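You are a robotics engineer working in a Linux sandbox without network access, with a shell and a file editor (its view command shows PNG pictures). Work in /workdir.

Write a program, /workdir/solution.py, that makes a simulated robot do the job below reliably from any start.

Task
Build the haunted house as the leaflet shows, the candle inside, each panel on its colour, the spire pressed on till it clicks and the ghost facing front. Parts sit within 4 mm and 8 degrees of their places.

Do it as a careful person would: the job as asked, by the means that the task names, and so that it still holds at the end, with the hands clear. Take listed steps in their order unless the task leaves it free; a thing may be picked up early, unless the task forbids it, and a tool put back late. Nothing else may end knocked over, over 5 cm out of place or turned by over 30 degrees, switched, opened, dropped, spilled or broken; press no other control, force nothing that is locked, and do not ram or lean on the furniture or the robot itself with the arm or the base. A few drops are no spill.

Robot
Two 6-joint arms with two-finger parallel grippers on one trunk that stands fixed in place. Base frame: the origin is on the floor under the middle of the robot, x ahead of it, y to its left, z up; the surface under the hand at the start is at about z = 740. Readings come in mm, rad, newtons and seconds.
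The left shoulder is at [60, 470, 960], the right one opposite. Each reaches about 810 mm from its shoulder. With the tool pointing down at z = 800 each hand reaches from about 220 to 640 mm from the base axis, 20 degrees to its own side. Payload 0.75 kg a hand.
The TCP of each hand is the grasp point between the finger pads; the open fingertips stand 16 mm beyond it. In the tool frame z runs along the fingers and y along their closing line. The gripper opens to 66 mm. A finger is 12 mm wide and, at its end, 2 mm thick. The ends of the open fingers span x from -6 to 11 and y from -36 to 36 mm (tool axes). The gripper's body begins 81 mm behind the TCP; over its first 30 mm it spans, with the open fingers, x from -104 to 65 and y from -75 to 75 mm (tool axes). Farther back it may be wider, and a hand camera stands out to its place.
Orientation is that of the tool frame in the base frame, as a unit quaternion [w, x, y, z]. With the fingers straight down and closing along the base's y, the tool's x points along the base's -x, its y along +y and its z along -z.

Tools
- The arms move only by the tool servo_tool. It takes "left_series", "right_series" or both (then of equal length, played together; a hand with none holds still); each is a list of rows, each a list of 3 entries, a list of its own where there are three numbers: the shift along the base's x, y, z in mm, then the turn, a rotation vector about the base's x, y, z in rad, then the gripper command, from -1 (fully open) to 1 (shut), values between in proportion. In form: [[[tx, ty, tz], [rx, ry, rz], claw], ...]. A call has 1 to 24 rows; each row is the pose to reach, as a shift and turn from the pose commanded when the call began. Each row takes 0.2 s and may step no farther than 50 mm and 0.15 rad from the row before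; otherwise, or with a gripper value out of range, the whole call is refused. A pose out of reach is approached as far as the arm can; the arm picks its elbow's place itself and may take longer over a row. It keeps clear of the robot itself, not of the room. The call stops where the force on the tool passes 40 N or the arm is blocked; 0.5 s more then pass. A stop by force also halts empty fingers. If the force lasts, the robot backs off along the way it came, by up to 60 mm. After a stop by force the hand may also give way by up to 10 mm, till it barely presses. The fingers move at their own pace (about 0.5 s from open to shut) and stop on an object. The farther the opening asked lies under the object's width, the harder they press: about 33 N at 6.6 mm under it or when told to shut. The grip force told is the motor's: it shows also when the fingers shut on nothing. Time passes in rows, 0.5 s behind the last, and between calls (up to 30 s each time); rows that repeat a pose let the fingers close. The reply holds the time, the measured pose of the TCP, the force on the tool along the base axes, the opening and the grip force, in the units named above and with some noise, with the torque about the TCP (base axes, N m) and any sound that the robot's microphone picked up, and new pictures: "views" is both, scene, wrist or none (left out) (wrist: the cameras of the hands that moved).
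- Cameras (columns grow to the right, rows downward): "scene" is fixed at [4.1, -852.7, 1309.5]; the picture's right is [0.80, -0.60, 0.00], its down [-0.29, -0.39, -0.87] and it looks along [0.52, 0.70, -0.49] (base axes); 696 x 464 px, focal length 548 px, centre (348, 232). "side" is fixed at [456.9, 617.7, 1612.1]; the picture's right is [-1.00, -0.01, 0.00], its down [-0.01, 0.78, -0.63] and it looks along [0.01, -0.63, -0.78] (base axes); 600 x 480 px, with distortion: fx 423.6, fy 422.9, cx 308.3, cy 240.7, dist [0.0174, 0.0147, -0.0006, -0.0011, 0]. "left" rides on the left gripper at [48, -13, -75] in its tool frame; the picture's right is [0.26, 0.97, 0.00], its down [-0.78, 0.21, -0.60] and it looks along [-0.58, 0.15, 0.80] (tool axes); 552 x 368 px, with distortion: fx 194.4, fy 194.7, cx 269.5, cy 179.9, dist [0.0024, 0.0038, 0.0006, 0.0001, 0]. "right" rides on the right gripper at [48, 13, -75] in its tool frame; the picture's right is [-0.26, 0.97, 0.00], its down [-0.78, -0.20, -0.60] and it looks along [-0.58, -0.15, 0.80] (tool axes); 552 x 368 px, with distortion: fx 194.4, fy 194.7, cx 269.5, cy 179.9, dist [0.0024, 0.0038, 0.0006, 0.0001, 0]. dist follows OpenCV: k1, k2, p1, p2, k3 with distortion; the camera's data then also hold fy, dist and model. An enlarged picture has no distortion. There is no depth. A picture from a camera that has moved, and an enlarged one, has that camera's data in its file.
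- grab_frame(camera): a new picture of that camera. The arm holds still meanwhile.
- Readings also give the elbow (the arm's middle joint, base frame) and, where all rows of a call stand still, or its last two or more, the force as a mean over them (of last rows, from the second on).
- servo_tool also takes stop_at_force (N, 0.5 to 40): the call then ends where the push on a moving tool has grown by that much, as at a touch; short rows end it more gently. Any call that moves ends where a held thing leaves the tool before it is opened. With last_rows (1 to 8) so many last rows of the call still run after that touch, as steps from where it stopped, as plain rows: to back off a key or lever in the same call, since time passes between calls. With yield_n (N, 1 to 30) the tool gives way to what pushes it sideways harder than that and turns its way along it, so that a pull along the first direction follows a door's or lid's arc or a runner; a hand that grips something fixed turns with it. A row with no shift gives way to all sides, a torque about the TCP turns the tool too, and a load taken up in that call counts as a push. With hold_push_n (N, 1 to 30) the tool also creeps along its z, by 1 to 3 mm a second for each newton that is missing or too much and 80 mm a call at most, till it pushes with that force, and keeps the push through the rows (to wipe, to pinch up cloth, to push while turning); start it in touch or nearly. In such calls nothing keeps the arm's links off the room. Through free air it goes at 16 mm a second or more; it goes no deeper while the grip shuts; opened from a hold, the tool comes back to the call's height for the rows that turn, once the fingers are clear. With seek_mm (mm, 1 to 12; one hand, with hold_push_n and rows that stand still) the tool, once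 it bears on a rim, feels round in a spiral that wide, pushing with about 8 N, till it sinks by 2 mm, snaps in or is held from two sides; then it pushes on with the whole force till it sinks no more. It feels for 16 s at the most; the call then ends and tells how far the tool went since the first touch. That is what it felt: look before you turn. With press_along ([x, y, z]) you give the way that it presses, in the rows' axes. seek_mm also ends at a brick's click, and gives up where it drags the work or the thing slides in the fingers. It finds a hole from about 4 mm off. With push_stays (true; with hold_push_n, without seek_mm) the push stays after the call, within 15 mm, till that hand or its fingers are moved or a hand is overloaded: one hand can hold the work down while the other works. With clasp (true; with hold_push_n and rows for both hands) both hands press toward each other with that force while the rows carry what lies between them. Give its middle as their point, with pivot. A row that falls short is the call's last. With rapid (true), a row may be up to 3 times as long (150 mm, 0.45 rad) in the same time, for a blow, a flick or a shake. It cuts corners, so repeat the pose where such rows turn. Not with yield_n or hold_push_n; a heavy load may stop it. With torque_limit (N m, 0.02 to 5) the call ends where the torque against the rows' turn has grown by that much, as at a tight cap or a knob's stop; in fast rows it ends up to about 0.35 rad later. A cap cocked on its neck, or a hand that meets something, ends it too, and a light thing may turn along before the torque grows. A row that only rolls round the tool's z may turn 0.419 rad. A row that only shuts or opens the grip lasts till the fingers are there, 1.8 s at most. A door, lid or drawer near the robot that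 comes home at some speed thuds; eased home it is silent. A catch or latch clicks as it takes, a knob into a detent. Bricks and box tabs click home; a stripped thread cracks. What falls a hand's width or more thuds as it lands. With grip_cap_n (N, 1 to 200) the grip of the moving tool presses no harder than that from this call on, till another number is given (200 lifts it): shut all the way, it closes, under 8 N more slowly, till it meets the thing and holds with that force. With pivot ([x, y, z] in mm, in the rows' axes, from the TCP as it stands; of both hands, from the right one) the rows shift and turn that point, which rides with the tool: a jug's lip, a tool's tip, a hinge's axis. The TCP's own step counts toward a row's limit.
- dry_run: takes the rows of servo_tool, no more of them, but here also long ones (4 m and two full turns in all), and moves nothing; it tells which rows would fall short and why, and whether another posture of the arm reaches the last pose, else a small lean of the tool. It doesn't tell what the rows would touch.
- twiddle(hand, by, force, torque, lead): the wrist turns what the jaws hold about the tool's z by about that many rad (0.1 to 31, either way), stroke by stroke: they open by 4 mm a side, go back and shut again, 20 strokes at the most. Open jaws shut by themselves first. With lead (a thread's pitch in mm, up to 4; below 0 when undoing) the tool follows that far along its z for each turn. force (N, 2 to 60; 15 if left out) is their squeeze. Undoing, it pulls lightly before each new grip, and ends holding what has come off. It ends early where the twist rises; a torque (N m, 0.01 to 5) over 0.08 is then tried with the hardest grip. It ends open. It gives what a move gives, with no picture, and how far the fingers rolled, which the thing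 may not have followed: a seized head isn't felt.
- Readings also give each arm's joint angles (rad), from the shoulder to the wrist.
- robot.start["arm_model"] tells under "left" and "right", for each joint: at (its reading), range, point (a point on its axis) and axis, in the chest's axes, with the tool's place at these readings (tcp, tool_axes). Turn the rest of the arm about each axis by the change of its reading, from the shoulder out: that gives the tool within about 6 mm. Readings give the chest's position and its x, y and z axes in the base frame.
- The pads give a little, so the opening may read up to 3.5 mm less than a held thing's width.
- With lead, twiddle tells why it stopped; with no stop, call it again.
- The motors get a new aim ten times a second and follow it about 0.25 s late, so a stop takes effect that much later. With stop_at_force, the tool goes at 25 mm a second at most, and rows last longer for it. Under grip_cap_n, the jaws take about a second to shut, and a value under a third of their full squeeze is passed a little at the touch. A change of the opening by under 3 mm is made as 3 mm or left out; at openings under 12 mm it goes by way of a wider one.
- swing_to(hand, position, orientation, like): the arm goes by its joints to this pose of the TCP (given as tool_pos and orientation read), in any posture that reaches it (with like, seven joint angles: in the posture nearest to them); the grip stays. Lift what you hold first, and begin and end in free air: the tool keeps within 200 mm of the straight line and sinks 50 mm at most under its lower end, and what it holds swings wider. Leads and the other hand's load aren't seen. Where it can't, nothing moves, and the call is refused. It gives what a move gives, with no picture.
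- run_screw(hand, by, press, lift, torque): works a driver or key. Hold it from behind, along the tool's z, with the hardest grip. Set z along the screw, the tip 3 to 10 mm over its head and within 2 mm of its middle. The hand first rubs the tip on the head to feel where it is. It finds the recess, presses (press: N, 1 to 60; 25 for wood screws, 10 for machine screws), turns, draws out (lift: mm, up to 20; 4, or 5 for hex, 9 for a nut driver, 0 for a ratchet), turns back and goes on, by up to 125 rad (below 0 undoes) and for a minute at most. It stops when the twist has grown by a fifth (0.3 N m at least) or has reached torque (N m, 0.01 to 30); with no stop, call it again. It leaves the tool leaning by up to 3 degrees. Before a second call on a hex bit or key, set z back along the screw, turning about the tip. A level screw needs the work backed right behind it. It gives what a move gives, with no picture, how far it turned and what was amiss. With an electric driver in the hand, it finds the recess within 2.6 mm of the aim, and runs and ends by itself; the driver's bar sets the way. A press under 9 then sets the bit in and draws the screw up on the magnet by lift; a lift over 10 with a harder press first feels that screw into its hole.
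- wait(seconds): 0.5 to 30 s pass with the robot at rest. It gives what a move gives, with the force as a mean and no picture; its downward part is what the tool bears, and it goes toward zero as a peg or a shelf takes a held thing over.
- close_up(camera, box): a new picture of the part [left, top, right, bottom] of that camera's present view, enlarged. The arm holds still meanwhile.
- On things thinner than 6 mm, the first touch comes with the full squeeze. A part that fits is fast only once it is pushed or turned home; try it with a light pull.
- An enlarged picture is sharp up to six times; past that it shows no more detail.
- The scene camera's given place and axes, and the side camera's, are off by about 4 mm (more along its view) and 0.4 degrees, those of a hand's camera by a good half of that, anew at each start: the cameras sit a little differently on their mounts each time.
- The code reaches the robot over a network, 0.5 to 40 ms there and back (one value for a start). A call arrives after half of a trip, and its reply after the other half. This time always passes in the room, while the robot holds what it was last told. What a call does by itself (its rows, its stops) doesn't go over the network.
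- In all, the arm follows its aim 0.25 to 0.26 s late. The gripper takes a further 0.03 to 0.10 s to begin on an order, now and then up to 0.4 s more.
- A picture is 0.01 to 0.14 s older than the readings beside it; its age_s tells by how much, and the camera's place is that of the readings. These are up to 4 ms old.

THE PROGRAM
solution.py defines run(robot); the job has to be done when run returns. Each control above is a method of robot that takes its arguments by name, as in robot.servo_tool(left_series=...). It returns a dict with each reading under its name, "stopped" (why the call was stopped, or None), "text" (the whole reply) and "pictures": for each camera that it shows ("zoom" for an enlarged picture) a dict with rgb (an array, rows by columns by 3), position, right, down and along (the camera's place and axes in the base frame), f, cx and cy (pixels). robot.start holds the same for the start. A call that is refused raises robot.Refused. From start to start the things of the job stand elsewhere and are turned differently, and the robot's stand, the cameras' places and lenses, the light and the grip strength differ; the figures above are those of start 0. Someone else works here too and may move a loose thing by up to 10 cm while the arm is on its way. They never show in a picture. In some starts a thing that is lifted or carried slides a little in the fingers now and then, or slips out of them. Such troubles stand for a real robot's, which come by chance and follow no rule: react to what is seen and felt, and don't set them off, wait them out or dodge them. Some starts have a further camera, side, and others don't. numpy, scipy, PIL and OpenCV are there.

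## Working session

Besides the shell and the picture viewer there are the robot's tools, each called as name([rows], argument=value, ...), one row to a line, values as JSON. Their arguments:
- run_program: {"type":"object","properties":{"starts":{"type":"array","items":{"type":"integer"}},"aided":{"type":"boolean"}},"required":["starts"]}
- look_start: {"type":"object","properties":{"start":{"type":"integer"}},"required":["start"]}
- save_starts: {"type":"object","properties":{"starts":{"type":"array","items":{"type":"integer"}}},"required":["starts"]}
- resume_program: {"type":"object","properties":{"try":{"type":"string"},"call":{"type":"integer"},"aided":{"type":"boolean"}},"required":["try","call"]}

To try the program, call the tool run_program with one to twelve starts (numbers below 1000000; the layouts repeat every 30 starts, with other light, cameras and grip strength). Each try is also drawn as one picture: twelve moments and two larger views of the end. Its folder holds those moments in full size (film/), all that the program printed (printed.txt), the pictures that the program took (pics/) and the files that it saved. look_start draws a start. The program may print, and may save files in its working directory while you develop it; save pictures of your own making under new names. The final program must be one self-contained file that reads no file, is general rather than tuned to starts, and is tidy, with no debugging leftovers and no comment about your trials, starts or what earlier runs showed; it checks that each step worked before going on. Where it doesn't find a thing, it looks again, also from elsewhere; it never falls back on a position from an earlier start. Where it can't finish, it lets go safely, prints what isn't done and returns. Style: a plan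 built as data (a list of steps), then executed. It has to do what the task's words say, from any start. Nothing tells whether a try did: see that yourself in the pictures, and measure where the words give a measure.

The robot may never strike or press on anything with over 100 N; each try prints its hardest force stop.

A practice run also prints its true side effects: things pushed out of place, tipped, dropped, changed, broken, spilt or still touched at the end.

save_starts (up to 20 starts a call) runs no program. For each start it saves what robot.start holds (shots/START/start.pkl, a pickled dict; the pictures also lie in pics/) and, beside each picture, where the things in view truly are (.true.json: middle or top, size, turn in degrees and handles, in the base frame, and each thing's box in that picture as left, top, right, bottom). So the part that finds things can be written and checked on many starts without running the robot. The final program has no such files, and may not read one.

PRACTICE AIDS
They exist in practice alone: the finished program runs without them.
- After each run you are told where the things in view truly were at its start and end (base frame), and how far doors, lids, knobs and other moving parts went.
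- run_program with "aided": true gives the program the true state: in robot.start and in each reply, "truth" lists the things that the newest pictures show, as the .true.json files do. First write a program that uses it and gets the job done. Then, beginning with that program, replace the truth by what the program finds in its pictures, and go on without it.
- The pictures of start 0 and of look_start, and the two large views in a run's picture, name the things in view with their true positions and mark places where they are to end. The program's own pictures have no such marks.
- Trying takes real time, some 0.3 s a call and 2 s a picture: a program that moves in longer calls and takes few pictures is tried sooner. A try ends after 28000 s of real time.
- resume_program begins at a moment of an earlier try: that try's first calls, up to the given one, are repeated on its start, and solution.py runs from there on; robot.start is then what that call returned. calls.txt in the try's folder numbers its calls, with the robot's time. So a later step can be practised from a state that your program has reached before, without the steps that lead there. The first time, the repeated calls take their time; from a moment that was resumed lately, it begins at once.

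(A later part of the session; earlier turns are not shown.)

```bash
cd /workdir; ls; wc -l src/*.py; cat src/a_math.py
```

```text
dev
pics
runs
shots
solution.py
src
start0
v
  224 src/a_math.py
  199 src/b_models.py
  366 src/c_world.py
  250 src/d_see.py
  125 src/e_scene.py
  144 src/f_move.py
  281 src/g_find.py
  217 src/h_route.py
 1806 total
"""Builds the haunted house kit with two soft arms and their hand cameras.

Every thing is modelled as convex solids. Their outlines are fitted to the hand cameras' pictures,
and one Kalman filter holds the things' poses together with the arms' calibration. The job itself
is the list PLAN at the end of this file. Lengths are in mm, angles in rad unless named degrees.
"""
import functools
import itertools
from dataclasses import dataclass

import cv2
import numpy as np
from scipy.spatial import ConvexHull
from scipy.spatial.transform import Rotation

DEG = np.pi / 180
UP = np.array([0.0, 0.0, 1.0])


class Trouble(Exception):
    """A step did not work out."""


# ---------------------------------------------------------------- poses

def rot_x(a):
    c, s = np.cos(a), np.sin(a)
    return np.array([[1, 0, 0], [0, c, -s], [0, s, c]])


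def rot_y(a):
    c, s = np.cos(a), np.sin(a)
    return np.array([[c, 0, s], [0, 1, 0], [-s, 0, c]])


def rot_z(a):
    c, s = np.cos(a), np.sin(a)
    return np.array([[c, -s, 0], [s, c, 0], [0, 0, 1]])


def rotation(vector):
    return cv2.Rodrigues(np.asarray(vector, float))[0]


def rotvec(R):
    return Rotation.from_matrix(R).as_rotvec()


def pose(p=(0, 0, 0), R=np.eye(3)):
    T = np.eye(4)
    T[:3, :3], T[:3, 3] = R, p
    return T


def flat_pose(x, y, z, yaw=0.0):
    return pose((x, y, z), rot_z(yaw))


def flat_poses(places, yaws):
    T = np.tile(np.eye(4), (len(places), 1, 1))
    T[:, :3, 3] = places
    T[:, 0, 0] = T[:, 1, 1] = np.cos(yaws)
    T[:, 1, 0], T[:, 0, 1] = np.sin(yaws), -np.sin(yaws)
    return T


def inverse(T):
    return pose(-T[:3, :3].T @ T[:3, 3], T[:3, :3].T)


def apply(T, points):
    return np.asarray(points) @ T[:3, :3].T + T[:3, 3]


def raised(T, height):
    return pose(height * UP) @ T


def yaw_of(T):
    return np.arctan2(T[1, 0], T[0, 0])


def from_twist(x):
    return pose(x[:3], rotation(x[3:]))


def to_twist(T):
    return np.r_[T[:3, 3], rotvec(T[:3, :3])]


def gap(A, B):
    """The shift and the turn from pose A to pose B, in the axes they are given in."""
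    return np.r_[B[:3, 3] - A[:3, 3], rotvec(B[:3, :3] @ A[:3, :3].T)]


def between(A, B, share):
    x = gap(A, B) * share
    return pose(A[:3, 3] + x[:3], rotation(x[3:]) @ A[:3, :3])


def adjoint(T):
    """Maps a twist in the frame T to the frame that T is given in."""
    A = np.zeros((6, 6))
    A[:3, :3] = A[3:, 3:] = T[:3, :3]
    A[:3, 3:] = np.cross(T[:3, 3], T[:3, :3].T).T
    return A


def unit(v):
    return v / (np.linalg.norm(v, axis=-1, keepdims=True) + 1e-12)


def norm(v):
    return float(np.linalg.norm(v))


def spread(shift, lift, tilt, turn):
    """Standard deviations of a pose: sideways and upward in mm, tilt and turn in degrees."""
    return np.array([shift, shift, lift, tilt * DEG, tilt * DEG, turn * DEG])


def turned_cover(T, deviations):
    """The covariance, in the frame T, of deviations that are given in the axes that T is given in."""
    A = adjoint(pose(R=T[:3, :3].T))
    return A @ np.diag(np.square(deviations)) @ A.T


def tool_axes(heading, tilt):
    """The tool pointing down, then tilted so that its fingers lean towards the heading."""
    return rot_z(heading) @ rot_y(np.pi - tilt)


# ---------------------------------------------------------------- solids

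BLACK_LEVEL = 14.0


def log_colour(rgb):
    return np.log(np.asarray(rgb, float) + BLACK_LEVEL)


class Solid:
    """A convex piece of a thing, with its colour; without one it only hides and obstructs."""

    def __init__(self, points, colour=None, sharp=True):
        points = np.asarray(points, float)
        hull = ConvexHull(points)
        faces = hull.equations
        self.planes = faces[np.unique(faces.round(5), axis=0, return_index=True)[1]]
        self.corners = points[hull.vertices]
        self.middle, self.half = (self.corners.min(0) + self.corners.max(0)) / 2, np.ptp(self.corners, axis=0) / 2
        self.radius = np.linalg.norm(self.corners - self.middle, axis=1).max()
        self.colour = None if colour is None else log_colour(colour)
        self.sharp = sharp
        ends, normals = [], []
        for i, triangle in enumerate(hull.simplices):
            for k, j in enumerate(hull.neighbors[i]):
                if j > i and faces[i, :3] @ faces[j, :3] < 0.99999:
                    ends.append(points[np.delete(triangle, k)])
                    normals.append(faces[[i, j], :3])
        self.ends, self.normals = np.array(ends), np.array(normals)
        self.triangles, self.triangle_normals = points[hull.simplices], faces[:, :3]

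    def distance(self, points):
        """How far the points lie outside at the least; negative inside."""
        return (points @ self.planes[:, :3].T + self.planes[:, 3]).max(-1)

    def ridges(self, spacing):
        """The corners, and points along the sharp edges."""
        sharp = (self.normals[:, 0] * self.normals[:, 1]).sum(1) < 0.85
        return np.concatenate([self.corners] + [np.linspace(a, b, int(norm(b - a) / spacing) + 2) for a, b in self.ends[sharp]])

    def hit(self, eye, rays):
        """The distance along each ray to this solid (inf for a miss), and the normal there."""
        slope = rays @ self.planes[:, :3].T
        reach = -(self.planes[:, :3] @ eye + self.planes[:, 3]) / np.where(slope == 0, 1e-12, slope)
        entries = np.where(slope < 0, reach, -np.inf)
        enter, leave = entries.max(1), np.where(slope >= 0, reach, np.inf).min(1)
        return (np.where((enter < leave) & (leave > 0), np.maximum(enter, 0), np.inf),
                self.planes[entries.argmax(1), :3])


def block(size, z0, z1, colour=None, at=(0, 0), sharp=True):
    return loft([(z0, *size), (z1, *size)], colour, at, sharp)


def loft(sections, colour=None, at=(0, 0), sharp=True):
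    """The hull of rectangles (z, length, width)."""
    return Solid([(at[0] + i * a / 2, at[1] + j * b / 2, z)
                  for z, a, b in sections for i in (-1, 1) for j in (-1, 1)], colour, sharp)


def lathe(rings, colour=None, at=(0, 0), squash=1.0, sides=24, sharp=True):
    """The hull of circles (z, radius)."""
    turns = np.arange(sides) * 2 * np.pi / sides
    grow = 2 / (1 + np.cos(np.pi / sides))
    return Solid([(at[0] + r * grow * np.cos(t), at[1] + squash * r * grow * np.sin(t), z)
                  for z, r in rings for t in turns], colour, sharp)


def slab(outline, thickness, colour=None, y=0.0, sharp=True):
    """An upright board with this outline (x, z)."""
    return Solid([(x, y + j * thickness / 2, z) for x, z in outline for j in (-1, 1)], colour, sharp)


def skin(solids, spacing):
    """Points spread over the outside of the solids, with their normals and their solids' numbers."""
    points, normals, owners = [], [], []
    random = np.random.default_rng(0)
    for k, solid in enumerate(solids):
        a, b, c = solid.triangles.transpose(1, 0, 2)
        area = np.linalg.norm(np.cross(b - a, c - a), axis=1) / 2
        count = max(4, int(area.sum() / spacing ** 2))
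        pick = np.searchsorted(area.cumsum(), (np.arange(count) + 0.5) / count * area.sum())
        weights = random.dirichlet(np.ones(3), count)
        p, n = np.einsum('ij,ijk->ik', weights, solid.triangles[pick]), solid.triangle_normals[pick]
        outside = np.ones(count, bool)
        for other in solids:
            if other is not solid:
                outside &= other.distance(p + 0.01 * n) > 0
        points.append(p[outside])
        normals.append(n[outside])
        owners.append(np.full(outside.sum(), k))
    return np.concatenate(points), np.concatenate(normals), np.concatenate(owners)
```

```bash
cd /workdir; cat src/b_models.py
```

```text
# ---------------------------------------------------------------- the kit

TABLE_Z, BOARD_Z, LAWN_Z = 740.0, 760.0, 770.0
TABLE = (185, 176, 145)
LAWN, HOLE, STONE, WOOD = (112, 121, 82), (32, 33, 23), (192, 185, 162), (192, 161, 110)
ORANGE, GREEN, YELLOW, PURPLE = (232, 133, 48), (125, 185, 78), (238, 203, 55), (155, 106, 175)
BLACK, SLATE, BARK, WHITE = (62, 59, 55), (86, 79, 86), (106, 82, 64), (233, 226, 197)
GOLD, RIND, WAX, FLAME = (223, 174, 70), (235, 115, 42), (226, 220, 189), (255, 205, 90)


@dataclass(eq=False)
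class Model:
    """A thing's shape, with z up from the plane that it sits on when it is in its place."""
    solids: list
    turns: int = 1          # in how many turns about z it looks the same; 0 if it is round
    entry: float = 0.0      # how far it goes down from the first touch until it sits
    grasps: list = ()       # more of them follow from its turns
    leans: tuple = (0,)     # by how many degrees about its x it is tipped when it rests on a flat top
    stands: bool = False    # whether it can be set down on the way
    bother: float = 3.5     # what it costs to change hands or grasps on the way

    def __post_init__(self):
        self.corners = np.concatenate([solid.corners for solid in self.solids])
        self.low, self.high = self.corners.min(0), self.corners.max(0)
        self.middle = (self.low + self.high) / 2
        self.radius = np.linalg.norm(self.corners - self.middle, axis=1).max()

    def cloud(self):
        cloud = np.concatenate([skin(self.solids, 7)[0]] + [solid.ridges(3.5) for solid in self.solids])
        return cloud[np.unique(np.round(cloud / 3), axis=0, return_index=True)[1]]

    def rests(self):
        """Its poses at rest on the plane z = 0, with its middle over the origin."""
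        turned = [pose(R=rot_x(lean * DEG)) @ pose(-self.middle) for lean in self.leans]
        return [raised(T, -apply(T, self.corners)[:, 2].min()) for T in turned]

    def alike(self, T):
        """The poses in which it looks as it does in this one."""
        count = self.turns or 18
        return np.array([T @ flat_pose(0, 0, 0, 2 * np.pi * k / count) for k in range(count)])


@dataclass
class Grasp:
    pose: np.ndarray        # of the tool, in the thing's frame
    width: float
    cost: float


def grasps(spots, width, tilts=range(-70, 71, 10), headings=(0,), cost=0.0, short=0.0):
    """Grasps with the pads on these spots (x, z), or some mm short; the fingers close level and across the heading."""
    found = []
    for (x, z), heading, tilt in itertools.product(spots, headings, tilts):
        R = tool_axes(heading * DEG, tilt * DEG)
        found.append(Grasp(pose(np.array([x, 0, z]) - R @ (PAD + short * UP), R), width, cost + 0.3 * (tilt < -5)))
    return found


PAD = np.array([2.5, 0.0, 7.0])


def tenon(length, width, depth, colour, chamfer=2.0):
    return loft([(-depth, length - 2 * chamfer, width - 2 * chamfer), (3 - depth, length, width), (0, length, width)], colour)


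def holes(size, places, z=0.0):
    return [block(size, z - 1, z + 0.02, HOLE, at) for at in places]


def base_model():
    solids = [block((280, 220), -30, 0, LAWN), lathe([(-1, 19.8), (0.02, 19.8)], (57, 61, 42), (0, 40), sides=32),
              lathe([(0, 3), (9, 3), (13, 1.5)], (173, 150, 100), (-50, -56), sides=12, sharp=False)]
    solids += holes((12.8, 12.8), [(-50, -10), (50, -10), (-50, 90), (50, 90), (106, -25.6)])
    solids += holes((20.8, 6.8), [(-108, 40)]) + holes((56.8, 6.8), [(-85, -95), (85, -95)])
    solids += [block((76, 10), -1, 0.3, ORANGE, (0, -10)), block((76, 10), -1, 0.3, GREEN, (0, 90)),
               block((10, 76), -1, 0.3, YELLOW, (-50, 40)), block((10, 76), -1, 0.3, PURPLE, (50, 40))]
    solids += [lathe([(-1, 11), (0.3, 11)], STONE, at, squash=8.5 / 11)
               for at in ((3, -34.5), (-3, -55.5), (3, -76.5), (-3, -97.5))]
    return Model(solids)


def candle_model():
    return Model([lathe([(0, 17), (2, 19), (34.5, 19), (36, 17.5)], WAX, sides=32),
                  lathe([(36, 2.1), (42, 4.2), (50, 2.4), (55, 0.4)], FLAME, sides=12)],
                 0, 8, grasps([(0, 25)], 38), stands=True)


def post_model():
    return Model([block((20, 20), 0, 100, BLACK), tenon(12, 12, 13, BLACK),
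                  lathe([(100, 4), (106, 4), (113, 1.9)], BLACK, sides=16)],
                 4, 13, grasps([(0, 76)], 20) + grasps([(0, 88)], 20, cost=0.6)
                 + grasps([(0, 55)], 20, (-70, -55, -40, 40, 55, 70), cost=0.6, short=5), (0, 90), bother=6)


def panel_model(colour):
    return Model([loft([(0, 85, 2), (3, 89, 4), (99, 89, 4)], colour)],
                 2, 100, grasps([(0, 83)], 4) + grasps([(-16, 85), (16, 85)], 4, cost=0.2) + grasps([(-35, 85), (35, 85)], 4, cost=1), bother=8)


def ceiling_model():
    solids = [block((130, 130), 0, 5, WOOD), loft([(5, 16, 16), (63, 16, 16), (69, 10.2, 10.2)], WOOD),
              lathe([(69, 3.9), (83, 3.9), (88, 2)], WOOD, sides=16)]
    solids += [lathe([(4, 5), (5.02, 5)], (95, 80, 60), (x, y), sides=16) for x in (-50, 50) for y in (-50, 50)]
    return Model(solids, 4, 13, grasps([(0, 42)], 16), bother=15)


def roof_model():
    return Model([loft([(0, 148, 148), (46, 32, 32)], SLATE), block((32, 32), 46, 70, BLACK)] + holes((16.8, 16.8), [(0, 0)], 70),
                 4, 83, grasps([(0, 59)], 32), bother=15)


def spire_model():
    return Model([lathe([(0, 11.7), (14.5, 12), (18, 9.5), (22.5, 3.7)], GOLD), lathe([(22.5, 3.7), (40, 1.2)], GOLD, sides=12)],
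                 0, 13, grasps([(0, 15.5)], 24), stands=True)


def pumpkin_model():
    body = [(0, 12), (1.5, 15), (7, 18.7), (13, 20.3), (20, 20.3), (27, 18.7), (31.5, 15), (33, 11)]
    return Model([lathe(body, RIND), lathe([(33, 2.9), (40, 2)], (60, 65, 35), sides=8)],
                 0, 13, grasps([(0, 17)], 41), stands=True)


FACE = np.array([(-4.5, -12.6, 39), (4.5, -12.6, 39), (0, -14.0, 29)])


def ghost_model(faced):
    """With its face and its square foot, or round while it is not known where the face is."""
    solids = [lathe([(22, 14.2), (35, 13.7), (42, 12.7), (48, 11), (52.5, 6.5), (54, 3)], WHITE),
              lathe([(0, 16.3), (22, 14.2)], WHITE, sharp=False)]
    if faced:
        dot = lathe([(-2, 2.3), (0.8, 2.3)], sides=12).corners
        solids += [tenon(12, 12, 12, WHITE)] + [Solid(apply(pose(at, rot_x(np.pi / 2)), dot), HOLE) for at in FACE]
    else:
        solids += [lathe([(-12, 5), (0, 7)], WHITE, sides=12, sharp=False)]
    headings = range(0, 360, 15) if faced else (0,)
    return Model(solids, int(faced), 12, grasps([(0, 30)], 28, range(-105, 106, 15), headings, short=3), (0, 97), stands=True, bother=5)


def tree_model():
    outlines = [[(-15.8, 0), (15.8, 0), (7, 20.5), (-7, 20.5)], [(-7, 20.5), (7, 20.5), (4.3, 80), (-4.3, 80)],
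                [(-4.3, 80), (4.3, 80), (0, 115)]]
    for branch in ([(5.9, 44.5), (18.6, 52), (26.7, 71.5), (5.4, 55)], [(4.8, 69.5), (14.5, 76.5), (20.3, 96), (4.3, 80)]):
        outlines += [branch, [(-x, z) for x, z in branch]]
    return Model([slab(outline, 6, BARK) for outline in outlines] + [tenon(20, 6, 13, BARK, 1.5)], 2, 13,
                 grasps([(0, 52), (0, 75)], 6) + grasps([(-11, 84), (11, 84)], 6, cost=0.5)
                 + grasps([(0, 30)], 6, (-60, -50, -40, 40, 50, 60, 70), cost=0.3))


def fence_model():
    solids = [block((80, 6), 0, 5, WHITE), block((80, 6), 20.5, 25.5, WHITE), tenon(56, 6, 13, WHITE, 1.5)]
    solids += [loft([(0, 8.2, 5.4), (33, 8.2, 5.4), (40, 0.4, 0.4)], WHITE, (x, 0)) for x in (np.arange(6) - 2.5) * 13.9]
    return Model(solids, 2, 13, grasps([(0, 23)], 6) + grasps([(-28, 23), (28, 23)], 6, cost=0.4))


def post_rack_model():
    return Model([block((230, 120), -20, 0, WOOD, (0, -35))] + holes((12.8, 12.8), [(x, 0) for x in (-87, -29, 29, 87)] + [(57, -67)]))


def panel_rack_model():
    return Model([block((248, 190), -20, 0, WOOD)] + holes((89.8, 4.8), [(-62, y) for y in (-72, -24, 24, 72)])
                 + holes((56.8, 6.8), [(62, -72), (62, 0)]) + holes((20.8, 6.8), [(62, 72)]))


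def kit():
    post, fence = post_model(), fence_model()
    return {'base': base_model(), 'post rack': post_rack_model(), 'panel rack': panel_rack_model(),
            'post 1': post, 'post 2': post, 'post 3': post, 'post 4': post, 'fence 1': fence, 'fence 2': fence,
            'yellow panel': panel_model(YELLOW), 'green panel': panel_model(GREEN),
            'orange panel': panel_model(ORANGE), 'purple panel': panel_model(PURPLE),
            'roof': roof_model(), 'ceiling': ceiling_model(), 'tree': tree_model(), 'spire': spire_model(),
            'pumpkin': pumpkin_model(), 'candle': candle_model(), 'ghost': ghost_model(False)}


RACKED = {
    'post rack': {**{f'post {k + 1}': (58 * k - 87, 0, 0) for k in range(4)}, 'spire': (-56, -68, 0)},
    'panel rack': {'purple panel': (-62, -72, -14), 'green panel': (-62, -24, -14), 'orange panel': (-62, 24, -14),
                   'yellow panel': (-62, 72, -14), 'fence 1': (62, -72, 0), 'fence 2': (62, 0, 0), 'tree': (62, 72, 0)}}
SPARE_HOLE = (57, -67, 0)


@functools.lru_cache(None)
def fingers_model(opening):
    sections = ((17, (-3, 8.5), 2), (-42, (-25, 30), 22), (-77, (-20, 24), 25))
    return Model([Solid([(x, side * (opening / 2 + y), z) for z, xs, thickness in sections for x in xs for y in (0, thickness)])
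                  for side in (-1, 1)])


@functools.lru_cache(None)
def hand_model(opening):
    boxes = [((-23, 16), (-76, 76), (-77, -96)), ((38, 66), (-26, 26), (-64, -91)),
             ((-105, -25), (-24, 24), (-93, -136)), ((-33, 33), (-33, 33), (-96, -230))]
    return Model(fingers_model(opening).solids + [Solid(list(itertools.product(*box))) for box in boxes])


FOREARM = Model([block((60, 60), 0, 300)])
```

```bash
cd /workdir; cat src/c_world.py
```

```text
# ---------------------------------------------------------------- what is known

class Belief:
    """One Kalman filter over the errors of all arms and things."""

    def __init__(self):
        self.cover = np.zeros((0, 0))
        self.members = []

    def enrol(self, member, deviations):
        n, k = len(self.cover), len(deviations)
        self.cover = np.pad(self.cover, (0, k))
        member.span = np.arange(n, n + k)
        self.members.append(member)
        self.loosen(member.span, np.diag(np.square(deviations)))

    def fade(self, span, keep):
        self.cover[span, :] *= keep
        self.cover[:, span] *= keep

    def loosen(self, span, cover):
        self.cover[np.ix_(span, span)] += cover

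    def correct(self, H, measured, information, noise):
        """Takes in a measured twist H x, known with this information and this further noise."""
        S = H @ self.cover @ H.T + noise
        weight = np.linalg.solve(np.eye(6) + information @ S, information)
        lever = self.cover @ H.T
        step = lever @ weight @ measured
        self.cover = self.cover - lever @ weight @ lever.T
        self.cover = (self.cover + self.cover.T) / 2 + np.diag((0.03 * step) ** 2)
        for member in self.members:
            member.absorb(step[member.span])


class Thing:
    """A rigid thing, posed relative to its holder: the room (None), another thing or an arm."""

    def __init__(self, belief, name, model):
        self.belief, self.name, self.model = belief, name, model
        self.holder, self.local, self.placed = None, np.eye(4), False
        belief.enrol(self, np.zeros(6))

    @property
    def pose(self):
        return self.local if self.holder is None else self.holder.pose @ self.local

    @property
    def found(self):
        return self.placed and (not isinstance(self.holder, Thing) or self.holder.found)

    def put(self, holder, local, deviations):
        self.holder, self.local, self.placed = holder, local, True
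        self.belief.fade(self.span, 0)
        self.loosen(deviations)

    def loosen(self, deviations):
        """Adds doubt about its pose, given in its holder's axes."""
        self.belief.loosen(self.span, turned_cover(self.local, deviations))

    def hand_to(self, holder, deviations):
        self.put(holder, self.pose if holder is None else inverse(holder.pose) @ self.pose, deviations)

    def absorb(self, step):
        self.local = self.local @ from_twist(step)

    def jacobian(self):
        """How the filter's errors move this thing, as twists in the base frame."""
        J = np.zeros((6, len(self.belief.cover))) if self.holder is None else self.holder.jacobian()
        J[:, self.span] = adjoint(self.pose)
        return J


# ---------------------------------------------------------------- the arms

class Chain:
    """An arm's nominal kinematics: waist, shoulder, elbow, forearm roll, wrist pitch and roll."""

    def __init__(self, model, chest):
        real = [0, 1, 3, 4, 5, 6]
        points, at = np.array(model['point']), np.array(model['at'])[real]
        self.limits = np.array(model['range'])[real]
        self.shoulder = points[1] + chest
        self.sign = np.sign(model['axis'][0][2])
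        self.upper = (rot_z(self.sign * at[0]) @ rot_y(at[1])).T @ (points[3] - points[1]) * [1, 0, 1]
        self.lean = np.arctan2(self.upper[0], self.upper[2])
        self.fore = norm(points[5] - points[3])
        self.hand = norm(np.array(model['tcp']) - points[5])

    def links(self, q):
        """The tool's pose, a point on each joint's axis with the axis, and the forearm's pose."""
        s = self.sign
        A = rot_z(s * q[0])
        elbow = self.shoulder + A @ rot_y(q[1]) @ self.upper
        B = A @ rot_y(q[1] + q[2])
        wrist = elbow + B[:, 2] * self.fore
        C = B @ rot_z(s * q[3])
        R = C @ rot_y(q[4]) @ rot_z(s * q[5])
        return (pose(wrist + R[:, 2] * self.hand, R),
                np.array([self.shoulder, self.shoulder, elbow, wrist, wrist, wrist]),
                np.array([s * UP, A[:, 1], A[:, 1], s * B[:, 2], C[:, 1], s * R[:, 2]]), pose(elbow, C))

    def forward(self, q):
        return self.links(q)[0]

    def jacobian(self, q, point):
        """The shift of a point that rides with the tool, and the tool's turn, for each joint."""
        _, pivots, axes, _ = self.links(q)
        return np.c_[np.cross(axes, point - pivots), axes].T

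    def angles(self, T):
        """The joint angles for tool poses, with the elbow up and the wrist bent forward."""
        w = T[..., :3, 3] - T[..., :3, 2] * self.hand - self.shoulder
        upper, s = norm(self.upper), self.sign
        bend = np.arccos(np.clip(((w * w).sum(-1) - upper ** 2 - self.fore ** 2) / (2 * upper * self.fore), -1, 1))
        heading = np.arctan2(w[..., 1], w[..., 0])
        pitch = (np.arctan2(np.hypot(w[..., 0], w[..., 1]), w[..., 2])
                 - np.arctan2(self.fore * np.sin(bend), upper + self.fore * np.cos(bend)))
        ch, sh, cp, sp = (f(a)[..., None] for a in (heading, pitch + bend) for f in (np.cos, np.sin))
        ahead = ch * T[..., 0, :3] + sh * T[..., 1, :3]
        x, y, z = cp * ahead - sp * T[..., 2, :3], ch * T[..., 1, :3] - sh * T[..., 0, :3], sp * ahead + cp * T[..., 2, :3]
        return np.stack([s * heading, pitch - self.lean, bend + self.lean, s * np.arctan2(y[..., 2], x[..., 2]),
                         np.arccos(np.clip(z[..., 2], -1, 1)), s * np.arctan2(z[..., 1], -z[..., 0])], -1)

    def strain(self, q):
        """How awkward postures are: stretched, near a singular wrist or twisted; inf beyond the limits."""
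        bend, pitch = q[..., 2] - self.lean, q[..., 4]
        allowed = ((q > self.limits[:, 0] + 0.1) & (q < self.limits[:, 1] - [0.1, 0.06, 0.1, 0.1, 0.1, 0.1])).all(-1)
        allowed &= (bend > 0.2) & (pitch > 0.22) & (pitch < 1.85 + 0.4 * np.cos(q[..., 5]))
        cost = (np.maximum(0.8 - bend, 0) / 0.3) ** 2 + (np.maximum(0.7 - pitch, 0) / 0.3) ** 2
        return np.where(allowed, cost + 0.08 * q[..., 3] ** 2 + 0.04 * q[..., 5] ** 2, np.inf)

    def within(self, q):
        """The nearest posture that is not stretched, singular or at a limit."""
        low, high = self.limits.T + [[0.08], [-0.05]]
        low[2], low[4], high[4] = self.lean + 0.15, 0.2, 1.9 + 0.4 * np.cos(q[5])
        return np.clip(q, low, high)

    def weight(self, q):
        """Roughly the torque of the arm's own weight on each joint, in N m."""
        T, pivots, axes, _ = self.links(q)
        shoulder, elbow, wrist = pivots[1:4]
        masses = [(0.8, shoulder + 0.7 * (elbow - shoulder), 2), (0.73, elbow + 0.63 * (wrist - elbow), 4),
                  (0.9, apply(T, (-5, 0, -120)), 6)]
        torque = np.zeros(6)
        for mass, centre, joints in masses:
            arm = centre - pivots[:joints]
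            torque[:joints] += 9.81e-3 * mass * (arm[:, 0] * axes[:joints, 1] - arm[:, 1] * axes[:joints, 0])
        return torque


class Arm:
    """One arm: its readings, what it truly does, and moves that make up for its joints' friction."""

    ZERO, SAG, SLACK, STAND, MOUNT = (slice(k, k + 6) for k in range(0, 30, 6))
    SLACK_SIZE = np.array([1.2, 0.8, 0.8, 1.5, 1.5, 2.0]) * 1e-3
    STIFFNESS = np.array([100.0, 130.0, 110.0, 25.0, 25.0, 10.0])

    def __init__(self, robot, belief, side):
        self.robot, self.belief, self.side = robot, belief, side
        start = robot.start
        model = start['arm_model'][side]
        self.chain = Chain(model, np.array(start['chest position']))
        self.flank = np.sign(self.chain.shoulder[1])
        self.errors = np.zeros(30)
        belief.enrol(self, np.r_[np.array([1.2, 0.6, 0.6, 3, 3, 3]) * DEG, 0, 5e-4, 1e-3, 5e-3, 5e-3, 5e-3,
                                 self.SLACK_SIZE, spread(4, 3, 0.3, 0), spread(1.8, 1.8, 0.25, 0.25)])
        self.lens = start['pictures'][side]
        self.read(start)
        self.q = np.array(model['at'])[[0, 1, 3, 4, 5, 6]]
        self.mount = inverse(self.chain.forward(self.q)) @ camera_pose(self.lens)
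        self.command = self.chain.forward(self.q)
        self.in_step = False
        self.band_shift = np.zeros((2, 6))
        self.claw, self.held, self.stopped = -1.0, None, None
        self.balance = np.zeros(3)

    # what it truly does

    def read(self, reply):
        side = self.side
        self.opening, self.grip_force = reply[side + '_opening'], reply[side + '_grip_force']
        self.force = np.array(reply.get(side + '_mean force', reply[side + '_ft_force']))
        self.q = np.array(reply[side + '_joint angles'])[[0, 1, 3, 4, 5, 6]]
        self.refine(pose(reply[side + '_tool_pos'],
                         Rotation.from_quat(np.roll(reply[side + '_orientation'], -1)).as_matrix()), 1e-3)

    def refine(self, T, angle_noise):
        """Sharpens the rounded joint readings by the tool pose that was read with them."""
        scale = np.r_[[1 / 0.1] * 3, [1 / angle_noise] * 3]
        J = self.chain.jacobian(self.q, T[:3, 3]) * scale[:, None]
        miss = gap(self.chain.forward(self.q), T) * scale
        self.q = self.q + np.linalg.solve(J.T @ J + np.eye(6) / 1e-3 ** 2, J.T @ miss)

    def true_angles(self, q):
        e = self.errors
        return q + e[self.ZERO] + e[self.SLACK] + e[self.SAG] * self.chain.weight(q)

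    def stand(self):
        return pose(self.chain.shoulder) @ from_twist(self.errors[self.STAND]) @ pose(-self.chain.shoulder)

    def pose_at(self, q):
        return self.stand() @ self.chain.forward(self.true_angles(q))

    @property
    def pose(self):
        return self.pose_at(self.q)

    def body(self, q, opening=None):
        """The posed models of the hand and the forearm at these readings."""
        hand, _, _, forearm = self.chain.links(self.true_angles(q))
        stand = self.stand()
        return [(stand @ hand, hand_model(round(self.opening if opening is None else opening))), (stand @ forearm, FOREARM)]

    @property
    def eye(self):
        """The camera's true pose in the tool frame."""
        return self.mount @ from_twist(self.errors[self.MOUNT])

    def absorb(self, step):
        self.errors += step

    def jacobian(self, of_camera=False):
        J = np.zeros((6, len(self.belief.cover)))
        joints = self.chain.jacobian(self.true_angles(self.q), np.zeros(3))
        J[:, self.span] = np.c_[joints, joints * self.chain.weight(self.q), joints, adjoint(pose(self.chain.shoulder)),
                                adjoint(self.pose @ self.eye) * of_camera]
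        return J

    def posture(self, T):
        """The readings at which the tool truly has this pose."""
        angles = self.chain.angles(inverse(self.stand()) @ T)
        return 2 * angles - self.true_angles(angles)

    def postures(self, poses):
        """Roughly the readings for many tool poses."""
        return self.chain.angles(inverse(self.stand()) @ poses) - self.errors[self.ZERO]

    def strain(self, poses):
        return self.chain.strain(self.postures(poses))

    def forearm_at(self, T):
        return self.chain.links(self.chain.angles(T))[3], FOREARM

    # moving

    def band(self, q):
        """How far each joint reads off its command while it rises (row 0) and falls (row 1)."""
        w = self.chain.weight(q)
        return self.band_shift + 1e-3 * np.array([[-2.5, -2 + 1.1 * w[1], -6, -3 + 8 * w[3], -4 + 8 * w[4], -4],
                                                  [2.5, 6 + 4.9 * w[1], 12, 3 + 8 * w[3], 6 + 8 * w[4], 4]])

    def lag(self):
        """How far each joint reads off its command now."""
        J = self.chain.jacobian(self.q, self.command[:3, 3])
        scale = np.r_[1, 1, 1, 200, 200, 200]
        lag = np.zeros(6)
        for _ in range(3):
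            miss = gap(self.command, self.chain.forward(self.q - lag)) * scale
            lag += np.linalg.solve((J.T * scale ** 2) @ J + 25 * np.eye(6), (J.T * scale) @ miss)
        return lag

    def moved(self, reply):
        before = self.q
        self.read(reply)
        keep = np.exp(-np.abs(self.q - before).max() / 0.15) * 0.9
        span = self.span[self.SLACK]
        self.errors[self.SLACK] *= keep
        self.belief.fade(span, keep)
        self.belief.loosen(span, np.diag(self.SLACK_SIZE ** 2 * (1 - keep ** 2)))
        self.stopped, self.text = reply['stopped'], reply['text']
        if self.stopped:
            self.in_step = False

    def get_in_step(self):
        """Rows count from the commanded pose, which a stop leaves unknown; a swing on the spot sets it anew."""
        T = self.chain.forward(self.q - self.band(self.q).mean(0))
        try:
            reply = self.robot.swing_to(hand=self.side, position=T[:3, 3].tolist(), like=np.insert(self.q, 2, 0).tolist(),
                                        orientation=np.roll(Rotation.from_matrix(T[:3, :3]).as_quat(), 1).tolist())
        except self.robot.Refused:
            return
        self.command, self.in_step = T, True
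        self.moved(reply)

    def play(self, commands, claws=None, **options):
        """Sends commanded tool poses as rows; False if the robot stopped them."""
        claws = [self.claw] * len(commands) if claws is None else claws
        rows, last = [], self.command
        for T, claw in zip(commands, claws):
            x = gap(last, T)
            parts = int(max(norm(x[:3]) / 48, norm(x[3:]) / 0.14)) + 1
            rows += [(between(last, T, (k + 1) / parts), claw) for k in range(parts)]
            last = T
        for first in range(0, len(rows), 24):
            series = [[*np.reshape(gap(self.command, T), (2, 3)).tolist(), float(claw)] for T, claw in rows[first:first + 24]]
            reply = self.robot.servo_tool(**{self.side + '_series': series}, **options)
            self.command, self.claw = rows[first:first + 24][-1]
            self.moved(reply)
            if self.stopped:
                return False
        return True

    def follow(self, path, free=True, push=np.zeros(3), rest=1):
        """Leads the joints through these readings, each one ahead by its friction and by a push."""
        lag = self.lag()
        if not self.in_step:
            band = self.band(self.q)
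            lag = np.clip(lag, band[0], band[1]) if free else lag
            self.command = self.chain.forward(self.q - lag)
        path = np.array([self.q] + list(path))
        ways, commands = np.zeros(6), []
        for k in range(1, len(path)):
            ahead = path[min(k + 2, len(path) - 1)] - path[k - 1]
            ways = np.where(np.abs(ahead) > 6e-4, np.sign(ahead), ways)
            band = self.band(path[k])
            wanted = np.where(ways > 0, band[0], np.where(ways < 0, band[1], np.clip(lag, band[0], band[1])))
            if k == 1 and np.abs(wanted - lag).max() > 8e-3:
                commands.append(self.chain.forward(path[0] - lag - 0.9 * (wanted - lag)))
            lag = wanted
            give = self.chain.jacobian(path[k], self.chain.forward(path[k])[:3, 3])[:3].T @ push / 1e3 / self.STIFFNESS
            commands.append(self.chain.forward(path[k] - lag + give))
        done = self.play(commands + commands[-1:] * rest)
        if done and free:
            slid = (self.q - path[0]) * ways > 1.5e-3
            miss = np.clip(self.q - path[-1], -0.006, 0.006)
            for row, way in enumerate((1, -1)):
                stuck = (ways == way) & ~slid & (miss * way < -1.5e-3)
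                self.band_shift[row] += 0.5 * miss * ((ways == way) & slid | stuck)
        return done

    def line(self, goal, step, start=None):
        """Readings along the straight line to a true pose, or None where it can't be followed."""
        q = self.q if start is None else start
        origin = self.pose_at(q)
        x = gap(origin, goal)
        count = int(max(norm(x[:3]), norm(x[3:]) * 250) / step) + 1
        path = []
        for k in range(count):
            last, q = q, self.posture(between(origin, goal, (k + 1) / count))
            if q[2] < self.chain.lean + 0.05 or np.abs(q - last).max() > 0.5:
                return None
            path.append(q)
        return path

    def glide(self, goal, step=12.0, **options):
        path = self.line(goal, step)
        if path is None:
            raise Trouble(f'the {self.side} arm cannot follow its line')
        return self.follow(path, **options)

    def settle(self, goal, point=np.zeros(3), sideways=0.5, upward=1.5, tries=5):
        """Corrects until a point of the tool is this near its aim; True if it got there."""
        for attempt in range(tries + 1):
            miss = apply(goal, point) - apply(self.pose, point)
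            if norm(miss[:2]) < sideways and abs(miss[2]) < upward and norm(gap(self.pose, goal)[3:]) < 0.012:
                return True
            if attempt < tries:
                self.glide(goal)
        return False

    def fingers(self, opening, rows=2):
        claw = float(np.clip(1 - opening / 33, -1, 1))
        self.play([self.command] * rows, [claw] * rows)
```

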